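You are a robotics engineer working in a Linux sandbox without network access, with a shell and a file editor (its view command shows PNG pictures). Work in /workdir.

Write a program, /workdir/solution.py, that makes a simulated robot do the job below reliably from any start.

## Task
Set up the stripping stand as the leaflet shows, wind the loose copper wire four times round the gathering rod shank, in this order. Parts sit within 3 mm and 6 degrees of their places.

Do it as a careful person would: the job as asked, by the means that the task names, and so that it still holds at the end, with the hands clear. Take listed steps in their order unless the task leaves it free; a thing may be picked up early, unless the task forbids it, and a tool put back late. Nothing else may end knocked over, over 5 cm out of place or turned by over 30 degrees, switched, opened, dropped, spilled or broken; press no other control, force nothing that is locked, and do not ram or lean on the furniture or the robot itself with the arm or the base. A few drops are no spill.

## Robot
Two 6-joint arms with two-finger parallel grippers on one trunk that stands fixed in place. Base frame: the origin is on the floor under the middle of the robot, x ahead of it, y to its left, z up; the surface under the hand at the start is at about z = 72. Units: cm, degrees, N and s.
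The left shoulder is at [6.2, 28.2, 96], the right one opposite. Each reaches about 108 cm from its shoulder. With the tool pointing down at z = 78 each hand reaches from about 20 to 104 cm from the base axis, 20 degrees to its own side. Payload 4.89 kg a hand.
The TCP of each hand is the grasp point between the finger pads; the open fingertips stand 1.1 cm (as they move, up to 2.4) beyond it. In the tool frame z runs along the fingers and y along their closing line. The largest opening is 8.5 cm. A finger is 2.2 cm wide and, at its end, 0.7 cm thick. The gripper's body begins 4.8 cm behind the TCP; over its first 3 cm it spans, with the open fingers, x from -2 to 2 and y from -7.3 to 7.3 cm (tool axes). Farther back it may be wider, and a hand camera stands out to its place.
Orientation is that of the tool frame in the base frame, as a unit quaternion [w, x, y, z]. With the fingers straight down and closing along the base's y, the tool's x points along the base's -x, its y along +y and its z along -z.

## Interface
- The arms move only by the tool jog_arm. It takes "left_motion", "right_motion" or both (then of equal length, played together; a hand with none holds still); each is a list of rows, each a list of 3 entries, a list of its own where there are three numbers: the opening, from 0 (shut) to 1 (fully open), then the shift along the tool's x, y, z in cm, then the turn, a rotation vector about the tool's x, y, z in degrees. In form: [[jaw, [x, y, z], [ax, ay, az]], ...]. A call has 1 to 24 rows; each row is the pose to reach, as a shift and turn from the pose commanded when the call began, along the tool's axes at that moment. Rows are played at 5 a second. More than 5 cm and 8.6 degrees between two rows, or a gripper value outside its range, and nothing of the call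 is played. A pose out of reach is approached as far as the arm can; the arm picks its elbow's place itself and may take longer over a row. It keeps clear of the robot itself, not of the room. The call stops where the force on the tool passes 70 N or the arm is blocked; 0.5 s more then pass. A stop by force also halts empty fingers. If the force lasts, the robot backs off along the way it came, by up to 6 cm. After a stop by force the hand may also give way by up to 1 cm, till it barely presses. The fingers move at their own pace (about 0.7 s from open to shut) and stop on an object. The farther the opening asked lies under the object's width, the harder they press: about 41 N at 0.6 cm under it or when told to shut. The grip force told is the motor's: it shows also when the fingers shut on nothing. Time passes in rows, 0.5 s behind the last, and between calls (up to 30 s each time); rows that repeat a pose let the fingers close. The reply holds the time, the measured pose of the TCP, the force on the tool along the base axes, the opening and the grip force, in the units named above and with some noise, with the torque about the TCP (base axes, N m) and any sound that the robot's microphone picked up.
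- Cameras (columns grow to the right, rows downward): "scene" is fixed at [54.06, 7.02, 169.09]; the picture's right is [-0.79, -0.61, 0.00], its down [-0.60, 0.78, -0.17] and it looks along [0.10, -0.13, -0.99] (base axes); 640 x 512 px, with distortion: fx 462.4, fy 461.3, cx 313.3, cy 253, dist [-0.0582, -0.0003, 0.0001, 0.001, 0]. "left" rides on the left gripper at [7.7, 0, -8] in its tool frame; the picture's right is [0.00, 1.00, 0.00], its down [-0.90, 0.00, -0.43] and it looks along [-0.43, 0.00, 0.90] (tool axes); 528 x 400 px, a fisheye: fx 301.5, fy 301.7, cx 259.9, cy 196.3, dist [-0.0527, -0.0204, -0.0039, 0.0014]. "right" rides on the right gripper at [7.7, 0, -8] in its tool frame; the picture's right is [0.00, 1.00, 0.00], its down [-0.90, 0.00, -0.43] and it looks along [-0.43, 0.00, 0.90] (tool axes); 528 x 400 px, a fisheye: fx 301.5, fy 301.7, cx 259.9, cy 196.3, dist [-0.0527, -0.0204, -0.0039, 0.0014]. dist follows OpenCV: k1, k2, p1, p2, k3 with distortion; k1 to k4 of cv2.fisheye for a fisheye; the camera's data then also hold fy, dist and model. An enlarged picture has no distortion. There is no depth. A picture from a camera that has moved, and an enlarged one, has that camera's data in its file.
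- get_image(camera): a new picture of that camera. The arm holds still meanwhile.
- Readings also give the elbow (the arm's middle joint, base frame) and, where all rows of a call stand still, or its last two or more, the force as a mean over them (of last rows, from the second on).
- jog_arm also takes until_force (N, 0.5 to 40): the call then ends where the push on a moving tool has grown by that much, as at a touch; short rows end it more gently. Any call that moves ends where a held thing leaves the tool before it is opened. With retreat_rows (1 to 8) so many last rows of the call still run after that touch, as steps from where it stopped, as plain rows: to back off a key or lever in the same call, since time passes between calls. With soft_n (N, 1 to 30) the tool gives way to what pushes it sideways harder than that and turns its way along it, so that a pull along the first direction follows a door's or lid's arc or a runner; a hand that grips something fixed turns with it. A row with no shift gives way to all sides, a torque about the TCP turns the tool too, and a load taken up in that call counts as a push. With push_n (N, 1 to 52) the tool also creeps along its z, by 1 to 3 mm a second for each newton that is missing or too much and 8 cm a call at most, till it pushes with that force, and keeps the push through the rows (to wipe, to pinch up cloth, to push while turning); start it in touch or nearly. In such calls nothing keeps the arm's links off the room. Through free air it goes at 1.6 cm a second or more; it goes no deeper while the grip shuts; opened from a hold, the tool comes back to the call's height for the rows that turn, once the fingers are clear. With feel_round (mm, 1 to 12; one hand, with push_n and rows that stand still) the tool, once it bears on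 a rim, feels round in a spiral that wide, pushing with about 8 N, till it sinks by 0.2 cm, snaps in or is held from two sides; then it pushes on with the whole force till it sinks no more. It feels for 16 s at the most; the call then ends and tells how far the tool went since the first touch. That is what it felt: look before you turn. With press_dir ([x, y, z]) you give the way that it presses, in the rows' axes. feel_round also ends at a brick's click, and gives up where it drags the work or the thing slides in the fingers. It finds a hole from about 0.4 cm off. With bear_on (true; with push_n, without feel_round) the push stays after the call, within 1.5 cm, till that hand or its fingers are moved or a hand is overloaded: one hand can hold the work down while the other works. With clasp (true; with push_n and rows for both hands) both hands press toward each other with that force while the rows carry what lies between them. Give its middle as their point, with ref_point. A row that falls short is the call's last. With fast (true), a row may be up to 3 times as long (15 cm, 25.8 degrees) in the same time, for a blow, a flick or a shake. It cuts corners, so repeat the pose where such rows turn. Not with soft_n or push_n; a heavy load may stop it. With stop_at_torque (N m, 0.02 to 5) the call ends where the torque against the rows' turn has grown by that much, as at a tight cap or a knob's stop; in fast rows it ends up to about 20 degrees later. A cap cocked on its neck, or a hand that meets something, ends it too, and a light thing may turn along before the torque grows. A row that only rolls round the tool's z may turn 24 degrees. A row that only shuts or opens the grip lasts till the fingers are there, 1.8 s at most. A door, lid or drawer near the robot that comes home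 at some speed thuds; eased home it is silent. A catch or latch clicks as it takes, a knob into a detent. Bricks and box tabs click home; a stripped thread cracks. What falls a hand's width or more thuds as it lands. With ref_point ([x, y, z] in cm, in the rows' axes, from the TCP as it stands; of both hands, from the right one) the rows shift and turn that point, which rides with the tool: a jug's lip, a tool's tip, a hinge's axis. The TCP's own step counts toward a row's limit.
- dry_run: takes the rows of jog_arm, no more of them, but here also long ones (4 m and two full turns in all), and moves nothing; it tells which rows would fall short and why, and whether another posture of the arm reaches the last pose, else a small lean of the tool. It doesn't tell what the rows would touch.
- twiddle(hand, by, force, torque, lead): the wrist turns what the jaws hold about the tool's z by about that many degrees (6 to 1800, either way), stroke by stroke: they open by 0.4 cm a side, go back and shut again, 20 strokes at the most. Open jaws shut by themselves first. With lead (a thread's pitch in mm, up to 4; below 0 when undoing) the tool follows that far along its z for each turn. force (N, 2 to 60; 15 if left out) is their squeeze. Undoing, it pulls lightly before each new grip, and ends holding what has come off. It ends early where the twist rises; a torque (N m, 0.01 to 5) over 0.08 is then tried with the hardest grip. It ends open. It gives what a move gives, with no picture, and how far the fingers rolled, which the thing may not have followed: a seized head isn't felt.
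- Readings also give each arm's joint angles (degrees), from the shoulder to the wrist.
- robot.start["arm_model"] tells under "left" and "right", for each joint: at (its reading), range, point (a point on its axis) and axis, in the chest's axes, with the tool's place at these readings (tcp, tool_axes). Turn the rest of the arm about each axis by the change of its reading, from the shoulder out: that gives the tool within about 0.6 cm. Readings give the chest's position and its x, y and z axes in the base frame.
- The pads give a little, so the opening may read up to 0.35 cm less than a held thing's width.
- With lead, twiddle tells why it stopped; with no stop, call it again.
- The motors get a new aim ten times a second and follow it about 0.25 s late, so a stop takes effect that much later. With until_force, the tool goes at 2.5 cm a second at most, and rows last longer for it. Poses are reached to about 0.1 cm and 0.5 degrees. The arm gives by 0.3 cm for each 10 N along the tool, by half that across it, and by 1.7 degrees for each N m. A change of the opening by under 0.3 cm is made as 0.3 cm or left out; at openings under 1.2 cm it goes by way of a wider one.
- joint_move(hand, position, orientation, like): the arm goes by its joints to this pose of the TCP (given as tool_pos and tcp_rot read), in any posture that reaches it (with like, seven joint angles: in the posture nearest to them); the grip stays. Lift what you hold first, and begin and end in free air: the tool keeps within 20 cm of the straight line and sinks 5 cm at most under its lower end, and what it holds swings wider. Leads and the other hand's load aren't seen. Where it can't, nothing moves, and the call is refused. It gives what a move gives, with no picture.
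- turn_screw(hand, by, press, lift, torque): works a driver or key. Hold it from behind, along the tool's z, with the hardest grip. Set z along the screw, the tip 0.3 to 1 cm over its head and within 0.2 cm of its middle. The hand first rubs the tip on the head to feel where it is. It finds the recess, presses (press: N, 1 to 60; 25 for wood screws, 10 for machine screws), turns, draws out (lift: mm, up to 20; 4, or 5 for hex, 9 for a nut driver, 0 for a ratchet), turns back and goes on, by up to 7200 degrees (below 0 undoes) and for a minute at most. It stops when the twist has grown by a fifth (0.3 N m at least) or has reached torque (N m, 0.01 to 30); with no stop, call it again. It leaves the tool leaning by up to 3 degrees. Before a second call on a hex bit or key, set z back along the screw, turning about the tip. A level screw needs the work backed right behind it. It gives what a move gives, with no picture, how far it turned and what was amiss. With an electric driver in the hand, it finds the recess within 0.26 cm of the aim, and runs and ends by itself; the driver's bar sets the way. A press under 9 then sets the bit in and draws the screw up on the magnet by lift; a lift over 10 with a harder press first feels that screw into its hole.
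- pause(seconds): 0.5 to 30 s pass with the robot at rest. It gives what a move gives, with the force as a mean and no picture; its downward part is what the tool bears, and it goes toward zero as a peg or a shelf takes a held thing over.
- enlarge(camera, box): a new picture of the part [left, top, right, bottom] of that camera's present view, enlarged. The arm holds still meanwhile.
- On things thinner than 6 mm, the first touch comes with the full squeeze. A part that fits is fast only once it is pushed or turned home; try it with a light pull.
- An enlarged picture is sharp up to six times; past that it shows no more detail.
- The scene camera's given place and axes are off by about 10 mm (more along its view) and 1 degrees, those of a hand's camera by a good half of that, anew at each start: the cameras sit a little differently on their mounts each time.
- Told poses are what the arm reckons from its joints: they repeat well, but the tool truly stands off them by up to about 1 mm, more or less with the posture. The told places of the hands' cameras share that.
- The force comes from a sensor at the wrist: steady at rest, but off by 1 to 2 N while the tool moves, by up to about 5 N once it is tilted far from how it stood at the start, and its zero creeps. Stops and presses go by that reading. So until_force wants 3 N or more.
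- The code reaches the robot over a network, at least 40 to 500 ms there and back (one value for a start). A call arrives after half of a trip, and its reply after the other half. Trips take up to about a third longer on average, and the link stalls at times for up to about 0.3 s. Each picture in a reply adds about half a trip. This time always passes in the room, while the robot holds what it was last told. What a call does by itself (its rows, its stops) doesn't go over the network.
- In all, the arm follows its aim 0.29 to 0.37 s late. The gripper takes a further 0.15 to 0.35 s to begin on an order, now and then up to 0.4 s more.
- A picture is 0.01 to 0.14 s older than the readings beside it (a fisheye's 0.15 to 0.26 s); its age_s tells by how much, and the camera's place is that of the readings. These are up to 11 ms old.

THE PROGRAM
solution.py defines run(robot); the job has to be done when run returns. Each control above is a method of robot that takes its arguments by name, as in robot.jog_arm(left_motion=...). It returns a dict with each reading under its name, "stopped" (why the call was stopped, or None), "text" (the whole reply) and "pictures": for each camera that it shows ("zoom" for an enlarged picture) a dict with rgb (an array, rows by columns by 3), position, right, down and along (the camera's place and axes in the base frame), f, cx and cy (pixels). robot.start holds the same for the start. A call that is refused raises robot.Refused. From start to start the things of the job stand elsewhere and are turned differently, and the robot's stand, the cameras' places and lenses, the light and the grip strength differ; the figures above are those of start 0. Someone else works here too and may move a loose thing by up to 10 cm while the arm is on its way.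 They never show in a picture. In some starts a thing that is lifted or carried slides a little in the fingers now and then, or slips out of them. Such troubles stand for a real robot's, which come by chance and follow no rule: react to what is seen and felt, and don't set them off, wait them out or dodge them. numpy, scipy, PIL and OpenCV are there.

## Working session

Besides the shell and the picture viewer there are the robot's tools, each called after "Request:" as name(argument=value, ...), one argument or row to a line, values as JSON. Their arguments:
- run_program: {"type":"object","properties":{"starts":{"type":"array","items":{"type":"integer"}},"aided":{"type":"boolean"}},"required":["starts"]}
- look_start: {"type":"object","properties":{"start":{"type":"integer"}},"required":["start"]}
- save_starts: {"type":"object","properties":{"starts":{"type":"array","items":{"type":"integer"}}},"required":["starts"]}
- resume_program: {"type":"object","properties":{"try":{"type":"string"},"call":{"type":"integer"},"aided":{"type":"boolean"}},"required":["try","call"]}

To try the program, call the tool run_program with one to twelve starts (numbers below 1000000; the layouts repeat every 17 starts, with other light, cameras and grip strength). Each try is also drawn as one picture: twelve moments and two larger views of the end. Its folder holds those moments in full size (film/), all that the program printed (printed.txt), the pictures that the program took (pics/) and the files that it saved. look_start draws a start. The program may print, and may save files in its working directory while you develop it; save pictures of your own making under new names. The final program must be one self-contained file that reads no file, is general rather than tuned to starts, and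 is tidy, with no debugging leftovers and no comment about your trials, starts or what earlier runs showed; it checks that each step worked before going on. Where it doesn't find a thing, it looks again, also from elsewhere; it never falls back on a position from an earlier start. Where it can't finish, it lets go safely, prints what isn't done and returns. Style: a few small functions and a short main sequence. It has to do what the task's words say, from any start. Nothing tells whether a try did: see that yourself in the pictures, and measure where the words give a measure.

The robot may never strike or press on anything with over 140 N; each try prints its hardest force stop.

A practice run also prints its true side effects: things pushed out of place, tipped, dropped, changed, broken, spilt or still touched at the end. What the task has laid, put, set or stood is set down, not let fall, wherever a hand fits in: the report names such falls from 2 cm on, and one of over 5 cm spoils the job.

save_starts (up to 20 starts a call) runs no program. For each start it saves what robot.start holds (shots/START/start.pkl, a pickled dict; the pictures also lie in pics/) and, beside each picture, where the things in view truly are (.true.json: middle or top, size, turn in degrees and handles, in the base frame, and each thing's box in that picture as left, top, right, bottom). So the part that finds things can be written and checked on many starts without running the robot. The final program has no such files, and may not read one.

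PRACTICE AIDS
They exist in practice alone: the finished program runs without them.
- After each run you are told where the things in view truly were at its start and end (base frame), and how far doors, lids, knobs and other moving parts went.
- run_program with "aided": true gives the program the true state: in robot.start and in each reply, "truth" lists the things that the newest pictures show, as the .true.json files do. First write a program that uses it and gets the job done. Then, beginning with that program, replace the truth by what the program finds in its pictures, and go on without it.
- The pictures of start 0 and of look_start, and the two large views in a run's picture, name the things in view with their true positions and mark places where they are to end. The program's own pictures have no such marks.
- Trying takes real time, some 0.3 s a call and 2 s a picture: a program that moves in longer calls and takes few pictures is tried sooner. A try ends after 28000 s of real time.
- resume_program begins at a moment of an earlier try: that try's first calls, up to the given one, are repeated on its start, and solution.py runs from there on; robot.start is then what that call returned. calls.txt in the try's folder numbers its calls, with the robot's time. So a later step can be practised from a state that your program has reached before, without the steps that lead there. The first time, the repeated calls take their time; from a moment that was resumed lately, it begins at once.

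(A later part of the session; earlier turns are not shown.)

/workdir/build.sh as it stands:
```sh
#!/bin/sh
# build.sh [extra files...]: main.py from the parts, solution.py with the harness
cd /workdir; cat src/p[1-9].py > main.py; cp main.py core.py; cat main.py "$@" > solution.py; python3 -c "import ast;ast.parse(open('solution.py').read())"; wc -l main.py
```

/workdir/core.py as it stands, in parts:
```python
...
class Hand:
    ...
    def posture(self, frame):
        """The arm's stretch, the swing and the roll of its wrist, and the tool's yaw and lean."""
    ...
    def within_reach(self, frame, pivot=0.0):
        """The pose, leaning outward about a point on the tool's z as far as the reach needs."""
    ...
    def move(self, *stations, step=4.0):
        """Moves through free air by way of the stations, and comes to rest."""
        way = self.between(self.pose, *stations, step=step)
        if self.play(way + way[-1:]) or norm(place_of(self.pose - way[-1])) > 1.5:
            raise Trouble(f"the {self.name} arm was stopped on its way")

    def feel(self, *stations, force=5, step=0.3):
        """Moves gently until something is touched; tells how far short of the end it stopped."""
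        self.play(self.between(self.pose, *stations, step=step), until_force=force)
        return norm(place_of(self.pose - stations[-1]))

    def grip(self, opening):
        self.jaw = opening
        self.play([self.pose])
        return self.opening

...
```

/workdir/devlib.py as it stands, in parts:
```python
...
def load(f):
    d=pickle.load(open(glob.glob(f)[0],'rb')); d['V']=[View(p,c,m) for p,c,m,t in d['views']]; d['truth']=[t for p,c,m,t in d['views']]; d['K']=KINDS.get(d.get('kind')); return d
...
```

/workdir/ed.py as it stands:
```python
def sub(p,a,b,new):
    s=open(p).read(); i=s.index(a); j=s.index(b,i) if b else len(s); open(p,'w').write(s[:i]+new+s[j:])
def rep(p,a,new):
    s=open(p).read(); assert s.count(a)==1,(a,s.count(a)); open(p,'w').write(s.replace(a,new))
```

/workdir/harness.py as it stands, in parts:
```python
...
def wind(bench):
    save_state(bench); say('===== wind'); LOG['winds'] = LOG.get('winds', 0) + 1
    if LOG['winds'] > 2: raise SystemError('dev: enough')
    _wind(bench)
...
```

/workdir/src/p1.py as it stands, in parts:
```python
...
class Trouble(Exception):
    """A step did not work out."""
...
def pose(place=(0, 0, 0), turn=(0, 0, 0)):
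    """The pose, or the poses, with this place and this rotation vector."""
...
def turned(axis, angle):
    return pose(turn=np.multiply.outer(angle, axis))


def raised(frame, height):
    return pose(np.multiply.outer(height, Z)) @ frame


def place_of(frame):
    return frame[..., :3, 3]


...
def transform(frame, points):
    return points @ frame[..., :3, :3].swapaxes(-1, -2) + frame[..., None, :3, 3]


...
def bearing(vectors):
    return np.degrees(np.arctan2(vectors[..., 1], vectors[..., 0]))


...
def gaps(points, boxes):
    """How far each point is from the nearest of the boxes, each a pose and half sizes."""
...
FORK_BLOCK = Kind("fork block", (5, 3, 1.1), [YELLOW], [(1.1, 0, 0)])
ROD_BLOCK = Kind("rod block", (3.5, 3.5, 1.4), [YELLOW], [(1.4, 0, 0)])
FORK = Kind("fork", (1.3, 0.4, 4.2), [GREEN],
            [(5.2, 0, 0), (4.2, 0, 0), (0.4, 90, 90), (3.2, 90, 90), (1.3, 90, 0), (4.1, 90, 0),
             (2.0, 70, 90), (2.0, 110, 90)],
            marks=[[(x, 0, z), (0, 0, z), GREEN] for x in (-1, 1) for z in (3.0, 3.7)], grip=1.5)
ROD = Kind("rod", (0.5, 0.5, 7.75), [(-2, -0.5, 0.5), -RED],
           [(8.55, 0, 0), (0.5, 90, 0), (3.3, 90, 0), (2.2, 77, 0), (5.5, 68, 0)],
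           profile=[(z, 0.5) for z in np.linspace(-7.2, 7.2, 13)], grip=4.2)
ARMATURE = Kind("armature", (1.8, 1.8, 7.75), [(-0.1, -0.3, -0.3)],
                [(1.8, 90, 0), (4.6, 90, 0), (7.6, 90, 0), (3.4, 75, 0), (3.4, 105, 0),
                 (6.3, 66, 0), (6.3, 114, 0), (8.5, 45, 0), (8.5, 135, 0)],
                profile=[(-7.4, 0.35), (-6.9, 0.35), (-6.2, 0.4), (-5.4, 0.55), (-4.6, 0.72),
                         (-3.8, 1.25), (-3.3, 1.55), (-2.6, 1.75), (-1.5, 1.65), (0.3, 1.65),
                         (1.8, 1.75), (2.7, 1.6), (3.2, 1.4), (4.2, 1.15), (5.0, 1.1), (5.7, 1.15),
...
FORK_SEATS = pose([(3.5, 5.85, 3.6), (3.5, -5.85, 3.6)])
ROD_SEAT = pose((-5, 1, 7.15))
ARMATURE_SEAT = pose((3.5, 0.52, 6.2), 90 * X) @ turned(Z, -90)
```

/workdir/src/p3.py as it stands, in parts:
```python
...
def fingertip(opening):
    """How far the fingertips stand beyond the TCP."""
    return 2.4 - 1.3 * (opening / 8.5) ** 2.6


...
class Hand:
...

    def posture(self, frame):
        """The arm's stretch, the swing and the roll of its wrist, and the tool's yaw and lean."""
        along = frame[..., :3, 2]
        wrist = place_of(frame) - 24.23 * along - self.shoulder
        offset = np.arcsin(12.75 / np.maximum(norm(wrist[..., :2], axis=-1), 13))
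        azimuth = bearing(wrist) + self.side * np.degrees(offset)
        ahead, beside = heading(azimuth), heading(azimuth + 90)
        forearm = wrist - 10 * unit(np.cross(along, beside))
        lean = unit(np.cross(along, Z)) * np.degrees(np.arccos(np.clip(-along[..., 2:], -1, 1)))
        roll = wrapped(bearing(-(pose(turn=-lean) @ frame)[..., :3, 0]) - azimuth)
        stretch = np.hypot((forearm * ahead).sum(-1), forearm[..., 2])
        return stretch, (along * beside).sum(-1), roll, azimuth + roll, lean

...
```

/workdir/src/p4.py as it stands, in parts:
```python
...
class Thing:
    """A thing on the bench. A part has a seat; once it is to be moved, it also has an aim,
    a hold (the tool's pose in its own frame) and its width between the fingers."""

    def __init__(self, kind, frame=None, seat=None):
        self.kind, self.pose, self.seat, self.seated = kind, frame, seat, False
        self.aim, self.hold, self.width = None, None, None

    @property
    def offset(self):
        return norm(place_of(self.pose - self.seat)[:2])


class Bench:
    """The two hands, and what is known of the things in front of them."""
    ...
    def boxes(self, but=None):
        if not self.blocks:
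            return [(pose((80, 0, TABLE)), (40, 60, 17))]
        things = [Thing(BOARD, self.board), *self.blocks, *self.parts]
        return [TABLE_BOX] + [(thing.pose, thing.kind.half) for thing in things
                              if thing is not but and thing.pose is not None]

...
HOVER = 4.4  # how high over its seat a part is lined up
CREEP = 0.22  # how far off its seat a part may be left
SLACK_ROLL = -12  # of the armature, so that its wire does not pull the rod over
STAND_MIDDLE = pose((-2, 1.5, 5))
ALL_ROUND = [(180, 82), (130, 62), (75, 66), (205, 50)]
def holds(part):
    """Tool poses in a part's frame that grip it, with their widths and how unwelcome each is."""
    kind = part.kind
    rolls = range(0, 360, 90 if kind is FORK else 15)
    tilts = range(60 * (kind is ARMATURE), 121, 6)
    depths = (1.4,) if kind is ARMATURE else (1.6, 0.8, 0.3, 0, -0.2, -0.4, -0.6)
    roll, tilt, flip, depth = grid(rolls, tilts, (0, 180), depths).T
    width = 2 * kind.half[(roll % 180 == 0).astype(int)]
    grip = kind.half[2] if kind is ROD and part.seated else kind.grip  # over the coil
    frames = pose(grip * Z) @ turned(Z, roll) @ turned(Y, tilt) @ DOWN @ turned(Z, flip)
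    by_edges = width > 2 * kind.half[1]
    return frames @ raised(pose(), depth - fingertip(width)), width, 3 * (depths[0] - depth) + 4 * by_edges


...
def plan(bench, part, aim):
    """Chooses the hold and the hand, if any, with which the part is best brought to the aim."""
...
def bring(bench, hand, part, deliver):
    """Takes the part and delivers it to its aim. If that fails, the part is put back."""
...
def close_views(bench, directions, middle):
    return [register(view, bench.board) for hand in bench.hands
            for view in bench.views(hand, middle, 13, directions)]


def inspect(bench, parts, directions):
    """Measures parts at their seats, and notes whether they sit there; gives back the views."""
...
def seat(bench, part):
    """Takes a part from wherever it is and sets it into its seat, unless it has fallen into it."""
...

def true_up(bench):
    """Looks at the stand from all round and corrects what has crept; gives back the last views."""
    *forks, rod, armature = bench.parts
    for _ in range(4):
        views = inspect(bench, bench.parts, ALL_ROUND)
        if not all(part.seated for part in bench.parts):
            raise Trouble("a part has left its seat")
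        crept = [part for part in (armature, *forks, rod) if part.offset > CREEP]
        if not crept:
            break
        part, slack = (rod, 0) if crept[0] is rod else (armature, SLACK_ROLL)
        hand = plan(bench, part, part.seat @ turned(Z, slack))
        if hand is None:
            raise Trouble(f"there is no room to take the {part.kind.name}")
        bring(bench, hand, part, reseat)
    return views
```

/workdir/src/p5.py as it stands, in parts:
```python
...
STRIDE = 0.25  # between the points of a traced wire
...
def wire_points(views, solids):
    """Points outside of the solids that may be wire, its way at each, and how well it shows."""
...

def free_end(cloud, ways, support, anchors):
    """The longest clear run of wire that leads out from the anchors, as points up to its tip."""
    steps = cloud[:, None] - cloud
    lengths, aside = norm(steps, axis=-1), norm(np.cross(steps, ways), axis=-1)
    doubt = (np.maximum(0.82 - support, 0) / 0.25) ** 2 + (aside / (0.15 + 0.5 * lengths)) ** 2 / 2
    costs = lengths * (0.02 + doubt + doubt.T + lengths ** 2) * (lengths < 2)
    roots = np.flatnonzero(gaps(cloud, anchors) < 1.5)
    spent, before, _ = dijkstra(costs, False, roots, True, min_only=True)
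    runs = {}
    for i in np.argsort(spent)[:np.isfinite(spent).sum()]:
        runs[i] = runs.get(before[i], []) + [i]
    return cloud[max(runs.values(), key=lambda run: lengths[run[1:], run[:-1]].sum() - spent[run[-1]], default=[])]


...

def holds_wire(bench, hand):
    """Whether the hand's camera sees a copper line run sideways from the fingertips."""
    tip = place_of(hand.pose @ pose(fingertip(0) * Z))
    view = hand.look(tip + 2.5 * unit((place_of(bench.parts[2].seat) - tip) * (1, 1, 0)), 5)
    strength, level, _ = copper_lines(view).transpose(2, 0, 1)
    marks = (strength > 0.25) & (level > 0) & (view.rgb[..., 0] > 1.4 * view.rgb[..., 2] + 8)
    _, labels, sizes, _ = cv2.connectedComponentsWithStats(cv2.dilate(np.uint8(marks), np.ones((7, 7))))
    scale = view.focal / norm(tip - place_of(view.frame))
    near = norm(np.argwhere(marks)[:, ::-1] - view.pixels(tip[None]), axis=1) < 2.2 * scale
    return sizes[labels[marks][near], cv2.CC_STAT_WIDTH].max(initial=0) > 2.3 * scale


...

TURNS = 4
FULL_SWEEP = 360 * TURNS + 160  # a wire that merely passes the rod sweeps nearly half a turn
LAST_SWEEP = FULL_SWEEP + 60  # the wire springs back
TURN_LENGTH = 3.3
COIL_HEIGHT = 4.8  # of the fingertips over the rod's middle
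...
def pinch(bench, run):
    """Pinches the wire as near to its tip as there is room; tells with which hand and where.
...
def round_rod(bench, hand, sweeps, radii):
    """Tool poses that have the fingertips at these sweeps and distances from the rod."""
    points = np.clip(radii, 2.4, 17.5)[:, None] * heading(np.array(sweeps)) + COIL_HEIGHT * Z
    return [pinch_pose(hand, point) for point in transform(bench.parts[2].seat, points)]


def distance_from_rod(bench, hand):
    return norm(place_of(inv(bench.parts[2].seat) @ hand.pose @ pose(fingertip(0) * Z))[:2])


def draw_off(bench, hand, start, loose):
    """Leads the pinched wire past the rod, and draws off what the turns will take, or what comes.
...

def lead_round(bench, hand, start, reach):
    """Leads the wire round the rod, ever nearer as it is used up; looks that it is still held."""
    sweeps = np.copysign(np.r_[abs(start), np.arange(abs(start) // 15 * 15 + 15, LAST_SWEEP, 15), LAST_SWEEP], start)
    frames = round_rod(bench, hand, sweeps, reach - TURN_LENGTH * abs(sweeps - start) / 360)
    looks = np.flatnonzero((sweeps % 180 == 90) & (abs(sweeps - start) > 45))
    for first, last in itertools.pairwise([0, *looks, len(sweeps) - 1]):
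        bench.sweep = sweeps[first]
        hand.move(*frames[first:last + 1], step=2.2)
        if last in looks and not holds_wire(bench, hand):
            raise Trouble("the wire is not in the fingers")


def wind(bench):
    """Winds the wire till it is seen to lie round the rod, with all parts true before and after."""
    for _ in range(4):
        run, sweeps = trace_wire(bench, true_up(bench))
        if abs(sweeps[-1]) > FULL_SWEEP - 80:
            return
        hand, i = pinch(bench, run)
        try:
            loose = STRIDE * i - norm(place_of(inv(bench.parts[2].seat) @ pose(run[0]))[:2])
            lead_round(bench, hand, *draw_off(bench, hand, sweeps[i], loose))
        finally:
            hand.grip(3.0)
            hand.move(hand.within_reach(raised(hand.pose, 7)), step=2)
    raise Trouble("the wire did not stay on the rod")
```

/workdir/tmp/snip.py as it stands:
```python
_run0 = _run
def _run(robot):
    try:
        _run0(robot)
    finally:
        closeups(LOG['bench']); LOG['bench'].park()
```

```bash
cd /workdir && python3 - <<'E'
from ed import *
rep('src/p1.py','pose((3.5, 0.52, 6.2)','pose((3.5, 0.55, 6.2)')
rep('src/p4.py','CREEP = 0.22  # how far off its seat a part may be left\n','CREEP = np.linspace(0.16, 0.26, 6)  # how far off its seat a part may be left, after each correction\n')
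sub('src/p4.py','def true_up(bench):',None,'''def true_up(bench):
    """Looks at the stand from all round and corrects what has crept; gives back the last views."""
    *forks, rod, armature = bench.parts
    for allowed in CREEP:
        views = inspect(bench, bench.parts, ALL_ROUND)
        if not all(part.seated for part in bench.parts):
            raise Trouble("a part has left its seat")
        racked = max(armature.offset, *[fork.offset - 0.06 for fork in forks]) > allowed
        if not racked and rod.offset < allowed:
            return views
        part, hand = armature, racked and plan(bench, armature, armature.seat @ turned(Z, SLACK_ROLL))
        if not hand:
            part, hand = rod, plan(bench, rod, rod.seat)
        if not hand:
            raise Trouble("there is no room to take the rod")
        bring(bench, hand, part, reseat)
    raise Trouble("the parts keep creeping off their places")
''')
sub('src/p5.py','def free_end(','def holds_wire(','''def free_end(cloud, ways, support, anchor):
    """The longest clear run of wire that leads out of the anchor box, as points up to its tip."""
    steps = cloud[:, None] - cloud
    lengths, aside = norm(steps, axis=-1), norm(np.cross(steps, ways), axis=-1)
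    doubt = (np.maximum(0.82 - support, 0) / 0.25) ** 2 + (aside / (0.15 + 0.5 * lengths)) ** 2 / 2
    costs = lengths * (0.02 + doubt + doubt.T + lengths ** 2) * (lengths < 2)
    roots = np.flatnonzero(gaps(cloud, [anchor]) < 0)
    spent, before, _ = dijkstra(costs, False, roots, True, min_only=True)
    runs = {}
    for i in np.argsort(spent)[:np.isfinite(spent).sum()]:
        runs[i] = runs.get(before[i], []) + [i]
    return cloud[max(runs.values(), key=lambda run: lengths[run[1:], run[:-1]].sum() - spent[run[-1]], default=[])]


def follow_wire(bench, views, anchor, solids):
    """The free end as evenly spaced points; where it runs to the edge of the views, more are taken."""
    middles, clouds = [place_of(bench.board @ STAND_MIDDLE)], [wire_points(views, solids)]
    while len(run := free_end(*map(np.concatenate, zip(*clouds)), anchor)):
        if norm(run[-1] - middles, axis=1).min() < 11 or len(middles) > 2:
            along = np.r_[0, np.cumsum(norm(np.diff(run, axis=0), axis=1))]
            return np.column_stack([np.interp(np.arange(0, along[-1], STRIDE), along, axis) for axis in run.T])
        middles.append(run[-1])
        clouds.append(wire_points(close_views(bench, ALL_ROUND, run[-1]), solids))
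    return run


def trace_wire(bench, views):
    """The wire's free end, from the coil or else from the armature, and its sweeps round the rod.

    The turns that the coil hides are counted by how far the wire has been led.
    """
    def sweeps_of(points):
        return np.unwrap(bearing(transform(inv(rod.seat), points)), period=360)

    *_, rod, armature = bench.parts
    solids = bench.boxes(but=armature) + [(armature.pose, (1.8, 1.8, 3.8)), (armature.pose, (0.6, 0.6, 8))]
    if abs(bench.sweep) > 360:
        feed = rod.seat @ pose((5, 0, -1.5)), (4.5, 4, 4.5)
        run = follow_wire(bench, views, (rod.pose, (1.1, 1.1, 8)), solids + [feed])
        if len(run) > 3:
            return run, sweeps_of(run) + 360 * round((bench.sweep - np.median(sweeps_of(run))) / 360)
    run = follow_wire(bench, views, (armature.pose, (3.1, 3.1, 5)), solids)
    if STRIDE * len(run) < 9:
        raise Trouble("the wire's free end was not found")
    return run, sweeps_of(run)


''')
sub('src/p5.py','def lead_round(',None,'''def lead_round(bench, hand, start, reach):
    """Leads the wire round the rod, ever nearer as it is used up; looks that it is still held."""
    sweeps = np.copysign(np.r_[abs(start), np.arange(abs(start) // 15 * 15 + 15, LAST_SWEEP, 15), LAST_SWEEP], start)
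    radii = reach - TURN_LENGTH * abs(sweeps - start) / 360
    frames = round_rod(bench, hand, sweeps, radii)
    halts = np.flatnonzero((sweeps % 180 == 90) & (abs(sweeps - start) > 45))
    for first, last in itertools.pairwise([0, *halts, len(sweeps) - 1]):
        bench.sweep = sweeps[last] - np.copysign(150, start)
        if hand.feel(*frames[first + 1:last + 1], force=6, step=2.2) > 0.8:
            raise Trouble("the wire has run short")
        if last in halts and radii[last] > 4 and not holds_wire(bench, hand):
            raise Trouble("the wire is not in the fingers")


def wind(bench):
    """Winds the wire till it is seen to lie round the rod, with all parts true before and after."""
    for _ in range(4):
        run, sweeps = trace_wire(bench, true_up(bench))
        if abs(np.median(sweeps)) > FULL_SWEEP - 80:
            return
        hand, i = pinch(bench, run)
        try:
            loose = STRIDE * i + norm(place_of(inv(bench.parts[2].seat) @ pose(run[0]))[:2]) * (1 if abs(sweeps[0]) > 180 else -1)
            lead_round(bench, hand, *draw_off(bench, hand, sweeps[i], loose))
        finally:
            hand.grip(np.clip(2 * distance_from_rod(bench, hand) - 3.6, 1.3, 3))
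            hand.move(hand.within_reach(raised(hand.pose, 7)), step=2)
    raise Trouble("the wire did not stay on the rod")
''')
E
./build.sh
cat > p_.py <<'E'
from devlib import *
import types
r=types.SimpleNamespace(start={'left_opening':8.5,'right_opening':8.5})
for bx,by in ((83.8,-10),(83.8,-5),(83.8,0),(83.8,5),(78.8,0),(68.8,0)):
    b=Bench(r); b.board=pose((bx,by,73.4)); b.blocks=[Thing(k,pose((70,y,73))) for k,y in zip((FORK_BLOCK,ROD_BLOCK),(-30,30))]
    for k,s in zip((FORK,FORK,ROD,ARMATURE),(*FORK_SEATS,ROD_SEAT,ARMATURE_SEAT)):
        b.parts.append(Thing(k,b.board@s,b.board@s)); b.parts[-1].seated=True
    a=b.parts[3]; rod=b.parts[2]; out=[]
    for rx,ax in ((0,0),(3,0),(3,-.2),(3,-.35),(4,-.35)):
        rod.pose=rod.seat@pose(-7.75*Z)@turned(Y,rx)@pose(7.75*Z); a.pose=pose((ax,-.2,0))@a.seat
        h=plan(b,a,a.seat@turned(Z,-12)); out.append(h and (h.name,h.posture(a.pose@a.hold)[4].round()[:2].tolist()))
    h=plan(b,rod,rod.seat)
    print(bx,by,out,h and h.name)
E
python3 p_.py
```

```text
1122 main.py
83.8 -10 [('right', [24.0, -0.0]), ('right', [24.0, -0.0]), ('right', [24.0, -0.0]), ('right', [24.0, -0.0]), ('right', [30.0, -0.0])] right
83.8 -5 [('right', [24.0, -14.0]), ('right', [30.0, -0.0]), ('right', [30.0, -0.0]), ('right', [30.0, -0.0]), ('right', [30.0, -0.0])] right
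83.8 0 [('right', [24.0, -14.0]), None, None, None, None] left
83.8 5 [('right', [24.0, -14.0]), ('left', [-30.0, -0.0]), None, None, None] left
78.8 0 [('left', [-12.0, -0.0]), ('left', [-12.0, -0.0]), ('right', [24.0, -0.0]), ('right', [24.0, -0.0]), ('right', [30.0, -0.0])] left
68.8 0 [('right', [0.0, -0.0]), ('right', [0.0, -0.0]), ('left', [0.0, 15.0]), ('left', [0.0, 15.0]), ('left', [0.0, 15.0])] left
```

```bash
cd /workdir && grep -h "trace.*sweep -\?1[3-7][0-9][0-9]" runs/03[12]_*/log.txt; python3 - <<'E'
from ed import *
rep('src/p4.py','    tilts = range(60 * (kind is ARMATURE), 121, 6)\n','    tilts = range(48, 133, 6) if kind is ARMATURE else range(0, 121, 6)\n')
sub('src/p5.py','TURNS = 4','TURN_LENGTH','''TURNS = 4
FULL_SWEEP = 360 * TURNS + 70  # a wire that merely passes the rod sweeps round it, too
LAST_SWEEP = FULL_SWEEP + 125  # the wire springs back
''')
sub('src/p5.py','def distance_from_rod(','def lead_round(','''def distance_from_rod(bench, point):
    return norm((point - place_of(bench.parts[2].seat))[:2])


def draw_off(bench, hand, start, loose):
    """Leads the pinched wire past the rod, and draws off what the turns will take, or what comes.

    loose is how far from the rod it reaches as it is. Tells the sweep and the reach after that.
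    """
    taut = np.copysign(max(abs(start), 200), start)
    radii = np.linspace(distance_from_rod(bench, hand.tip), loose, 12)
    frames = round_rod(bench, hand, np.linspace(start, taut, 12), np.maximum(radii, 4))
    hand.move(hand.within_reach(raised(hand.pose, frames[0][2, 3] - hand.pose[2, 3])), step=1.5)
    if taut != start:
        hand.move(*frames, step=2.2)
    needed = max(4 + TURN_LENGTH * (LAST_SWEEP - abs(taut)) / 360, distance_from_rod(bench, hand.tip))
    hand.feel(*round_rod(bench, hand, [taut], [needed]), force=4, step=0.5)
    return taut, distance_from_rod(bench, hand.tip)


''')
sub('src/p5.py','        if abs(np.median(sweeps))','            hand.move(hand.within_reach(raised(hand.pose, 7)), step=2)','''        if abs(np.median(sweeps)) > FULL_SWEEP:
            return
        hand, i = pinch(bench, run)
        try:
            loose = STRIDE * i - distance_from_rod(bench, run[0])
            lead_round(bench, hand, *draw_off(bench, hand, sweeps[i], loose))
        finally:
            hand.grip(np.clip(2 * distance_from_rod(bench, hand.tip) - 3.6, 1.3, 3))
''')
rep('src/p5.py','''    tip = place_of(hand.pose @ pose(fingertip(0) * Z))
    view''','''    tip = hand.tip
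    view''')
rep('src/p3.py','''    def posture(self, frame):''','''    @property
    def tip(self):
        """Where the fingertips are when they are shut."""
        return place_of(self.pose @ pose(fingertip(0) * Z))

    def posture(self, frame):''')
E
./build.sh; python3 p_.py
cat > tw3.py <<'E'
from devlib import *
import sys,types,core
r=types.SimpleNamespace(start={'left_opening':8.5,'right_opening':8.5})
def cv_(bench,d,m): raise Trouble('needs more views %s'%m.round(1))
core.close_views=cv_
for f in sorted(sum([glob.glob(g) for g in sys.argv[1:]],[])):
    d=load(f); st=pickle.load(open(sorted(glob.glob(f.rsplit('/',1)[0]+'/state_*.pkl'))[0],'rb'))
    b=Bench(r); b.board=d['board']; b.blocks=[Thing(k,p) for k,p in zip((FORK_BLOCK,ROD_BLOCK),st['blocks'])]
    b.parts=[Thing(k,p,s) for k,p,s in zip((FORK,FORK,ROD,ARMATURE),d['parts'],d['seats'])]; b.sweep=d['sweep']
    try:
        run,sw=trace_wire(b,d['V']); print(f[5:],round(b.sweep),'len',len(run)/4,sw[0].round(),np.median(sw).round(),sw[-1].round(),transform(inv(b.parts[2].seat),run[[0,-1]]).round(1).tolist())
    except Trouble as t: print(f[5:],round(b.sweep),t)
E
time OMP_NUM_THREADS=1 python3 tw3.py 'runs/03[12]_*/*wire.pkl'
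```

```text
[372|970] * trace39 len 5.5 sweep -1468..-1466 tip [ 4.5 -2.3  5.8]
[488|1269] * trace44 len 4.5 sweep -1571..-1579 tip [-2.  -1.7  6.2]
[409|952] * trace60 len 5.5 sweep -1581..-1584 tip [-2.8 -2.   6.1]
[274|667] * trace36 len 5.5 sweep -1574..-1576 tip [-2.4 -2.3  6.3]
[273|699] * trace39 len 3.0 sweep -1602..-1592 tip [-2.8 -1.5  5. ]
[227|621] * trace34 len 5.0 sweep -1582..-1608 tip [-1.8 -0.4  6.5]
[260|607] * trace36 len 7.0 sweep 1452..1438 tip [ 6.7 -0.2  7.2]
[320|745] * trace39 len 6.0 sweep 1570..1606 tip [-2.9  0.7  6. ]
[255|592] * trace39 len 3.75 sweep -1580..-1596 tip [-2.4 -1.1  5.8]
[224|519] * trace36 len 3.0 sweep -1601..-1593 tip [-3.  -1.5  5.4]
1128 main.py
83.8 -10 [('right', [24.0, -0.0]), ('right', [24.0, -0.0]), ('right', [24.0, -0.0]), ('right', [24.0, -0.0]), ('right', [30.0, -0.0])] right
83.8 -5 [('right', [24.0, -14.0]), ('right', [30.0, -0.0]), ('right', [30.0, -0.0]), ('right', [30.0, -0.0]), ('right', [30.0, -0.0])] right
83.8 0 [('right', [24.0, -14.0]), ('right', [36.0, -0.0]), ('right', [36.0, -0.0]), ('right', [36.0, -0.0]), ('right', [36.0, -0.0])] left
83.8 5 [('right', [24.0, -14.0]), ('left', [-30.0, -0.0]), ('left', [-36.0, -0.0]), ('left', [-36.0, -0.0]), ('right', [42.0, -12.0])] left
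78.8 0 [('left', [-12.0, -0.0]), ('left', [-12.0, -0.0]), ('right', [24.0, -0.0]), ('right', [24.0, -0.0]), ('right', [30.0, -0.0])] left
68.8 0 [('right', [0.0, -0.0]), ('right', [0.0, -0.0]), ('left', [0.0, 15.0]), ('left', [0.0, 15.0]), ('left', [0.0, 15.0])] left
031_start34/f039_wire.pkl 0 the wire's free end was not found
031_start35/f025_wire.pkl 0 the wire's free end was not found
031_start35/f033_wire.pkl -1152 the wire's free end was not found
031_start35/f039_wire.pkl -1400 the wire's free end was not found
031_start35/f044_wire.pkl -1545 the wire's free end was not found
031_start40/f025_wire.pkl 0 the wire's free end was not found
031_start40/f033_wire.pkl 680 the wire's free end was not found
031_start40/f035_wire.pkl 680 the wire's free end was not found
031_start42/f027_wire.pkl 0 the wire's free end was not found
031_start42/f033_wire.pkl -860 the wire's free end was not found
031_start42/f037_wire.pkl -965 the wire's free end was not found
031_start46/f047_wire.pkl 0 the wire's free end was not found
031_start46/f054_wire.pkl -1152 the wire's free end was not found
031_start46/f057_wire.pkl -1258 the wire's free end was not found
031_start46/f060_wire.pkl -1545 the wire's free end was not found
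031_start47/f025_wire.pkl 0 the wire's free end was not found
031_start47/f032_wire.pkl -1152 the wire's free end was not found
031_start47/f036_wire.pkl -1545 the wire's free end was not found
031_start49/f027_wire.pkl 0 the wire's free end was not found
031_start49/f030_wire.pkl 171 the wire's free end was not found
031_start49/f034_wire.pkl 347 the wire's free end was not found
032_start34/f029_wire.pkl 0 len 18.25 -20.0 -194.0 -280.0 [[5.6, -2.0, -3.7], [1.3, 7.0, -2.5]]
032_start34/f039_wire.pkl -1530 len 5.5 -1572.0 -1593.0 -1604.0 [[-0.9, -1.0, 4.4], [-1.2, -0.4, 6.9]]
032_start38/f025_wire.pkl 0 len 18.25 -24.0 -176.0 -280.0 [[5.4, -2.4, -3.6], [1.3, 6.9, -2.9]]
032_start38/f034_wire.pkl -1530 len 5.25 -1577.0 -1598.0 -1607.0 [[-1.0, -0.9, 4.1], [-1.8, -0.4, 6.4]]
032_start40/f025_wire.pkl 0 len 15.5 -29.0 39.0 38.0 [[5.3, -3.0, -1.7], [8.0, 6.2, -0.4]]
032_start40/f036_wire.pkl 1350 len 7.5 1434.0 1435.0 1438.0 [[1.3, -0.1, 3.5], [6.5, -0.3, 7.1]]
032_start40/f039_wire.pkl 1530 len 6.25 1571.0 1594.0 1606.0 [[-1.0, 1.1, 2.6], [-2.8, 0.7, 6.1]]
032_start42/f029_wire.pkl 0 len 18.25 -20.0 -176.0 -279.0 [[5.5, -2.0, -3.6], [1.1, 6.9, -2.9]]
032_start42/f039_wire.pkl -1530 len 4.0 -1577.0 -1590.0 -1597.0 [[-1.1, -1.0, 4.5], [-2.3, -1.0, 5.9]]
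032_start45/f027_wire.pkl 0 len 18.5 1.0 68.0 54.0 [[5.4, 0.1, -2.2], [7.2, 9.8, -1.3]]
032_start49/f027_wire.pkl 0 len 18.25 -23.0 -176.0 -280.0 [[5.4, -2.3, -3.7], [1.2, 6.8, -2.7]]
032_start49/f036_wire.pkl -1530 len 6.5 -1573.0 -1594.0 -1601.0 [[-0.8, -0.8, 4.6], [-1.2, -0.4, 7.0]]
real	3m17.978s
user	3m16.453s
sys	0m6.106s
```

```bash
cd /workdir && cat > p2_.py <<'E'
from devlib import *
np.set_printoptions(precision=2,suppress=True)
for f in ('runs/031_start47/f025_wire.pkl','runs/032_start49/f027_wire.pkl'):
    d=load(f); print(d.keys(), len(d['V']), [np.shape(p) for p in d['parts']], [place_of(p) for p in d['parts']])
    for g in sorted(glob.glob(f.rsplit('/',1)[0]+'/state_*.pkl'))[:1]:
        st=pickle.load(open(g,'rb')); print(g,[place_of(b) for b in st['blocks']])
E
python3 p2_.py; cat tw.py | head -30
```

```text
dict_keys(['views', 'board', 'parts', 'seats', 'sweep', 'V', 'truth', 'K']) 8 [(4, 4), (4, 4), (4, 4), (4, 4)] [array([72.45,  0.8 , 76.93]), array([ 72.45, -10.84,  76.91]), array([63.85, -3.97, 80.46]), array([72.32, -4.33, 79.72])]
runs/031_start47/state_0.pkl []
dict_keys(['views', 'board', 'parts', 'seats', 'sweep', 'V', 'truth', 'K']) 8 [(4, 4), (4, 4), (4, 4), (4, 4)] [array([77.41,  5.81, 76.99]), array([77.34, -5.92, 77.01]), array([68.79,  1.01, 80.55]), array([77.32,  0.35, 79.6 ])]
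runs/032_start49/state_127.pkl [array([ 74.84, -19.76,  73.1 ]), array([84.13, 23.  , 73.4 ])]
from devlib import *
import core, sys, types, multiprocessing as mp
def one(f):
    d=load(f); V=d['V'] if len(d['V'])<=8 else d['V'][::2]; t=time.time()
    b=Bench.__new__(Bench); b.board=d['board']; b.blocks=[Thing(ROD_BLOCK,pose((0,0,0)))]; b.sweep=d.get('sweep',0)
    seats=d.get('seats',d['parts']); b.parts=[Thing(k,p,s) for k,p,s in zip((FORK,FORK,ROD,ARMATURE),d['parts'],seats)]
    more=[]
    def cv(*a): more.append(1); raise Trouble('more')
    core.close_views=cv; fe=core.free_end; R=[]
    core.free_end=lambda *a: R.append(fe(*a)) or R[-1]
    try: run,sw=trace_wire(b,V)
    except Trouble as e: run=R[-1]; sw=[0,0]
    core.free_end=fe
    txt=f'{f[5:21]} {time.time()-t:.1f}s len {norm(np.diff(run,axis=0),axis=1).sum():.1f} sweep {sw[0]:.0f} {sw[-1]:.0f} {transform(inv(seats[2]),run[-1:]).round(1).tolist() if len(run) else None} {"more" if more else ""}'
    v=V[1]; im=draw(v,[])
    if len(run):
        for u in v.pixels(run)[::3]: cv2.circle(im,tuple(int(x) for x in u),1,(0,255,255),-1)
        cv2.circle(im,tuple(int(x) for x in v.pixels(run)[-1]),5,(0,0,255),1)
    cv2.putText(im,f[5:21],(5,20),0,.7,(0,255,255),2)
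    return txt,cv2.resize(im,(400,400),interpolation=cv2.INTER_AREA)
if __name__=='__main__':
    with mp.Pool(2) as p: R=p.map(one,[f for g in sys.argv[1:] for f in sorted(glob.glob(g))])
    for t,_ in R: print(t)
    sheet([im for _,im in R][:16],'tmp/a.png',4)
```

```bash
cd /workdir && sed -i "s/if LOG\['winds'\] > 2/if LOG['winds'] > 3/" harness.py && sed -i "s#sorted(glob.glob(f.rsplit('/',1)\[0\]+'/state_\*.pkl'))\[0\]#sorted(glob.glob(f.rsplit('/',1)[0]+'/state_1??.pkl'))[0]#" tw3.py && ./build.sh harness.py tmp/snip.py
```

```text
1128 main.py
```

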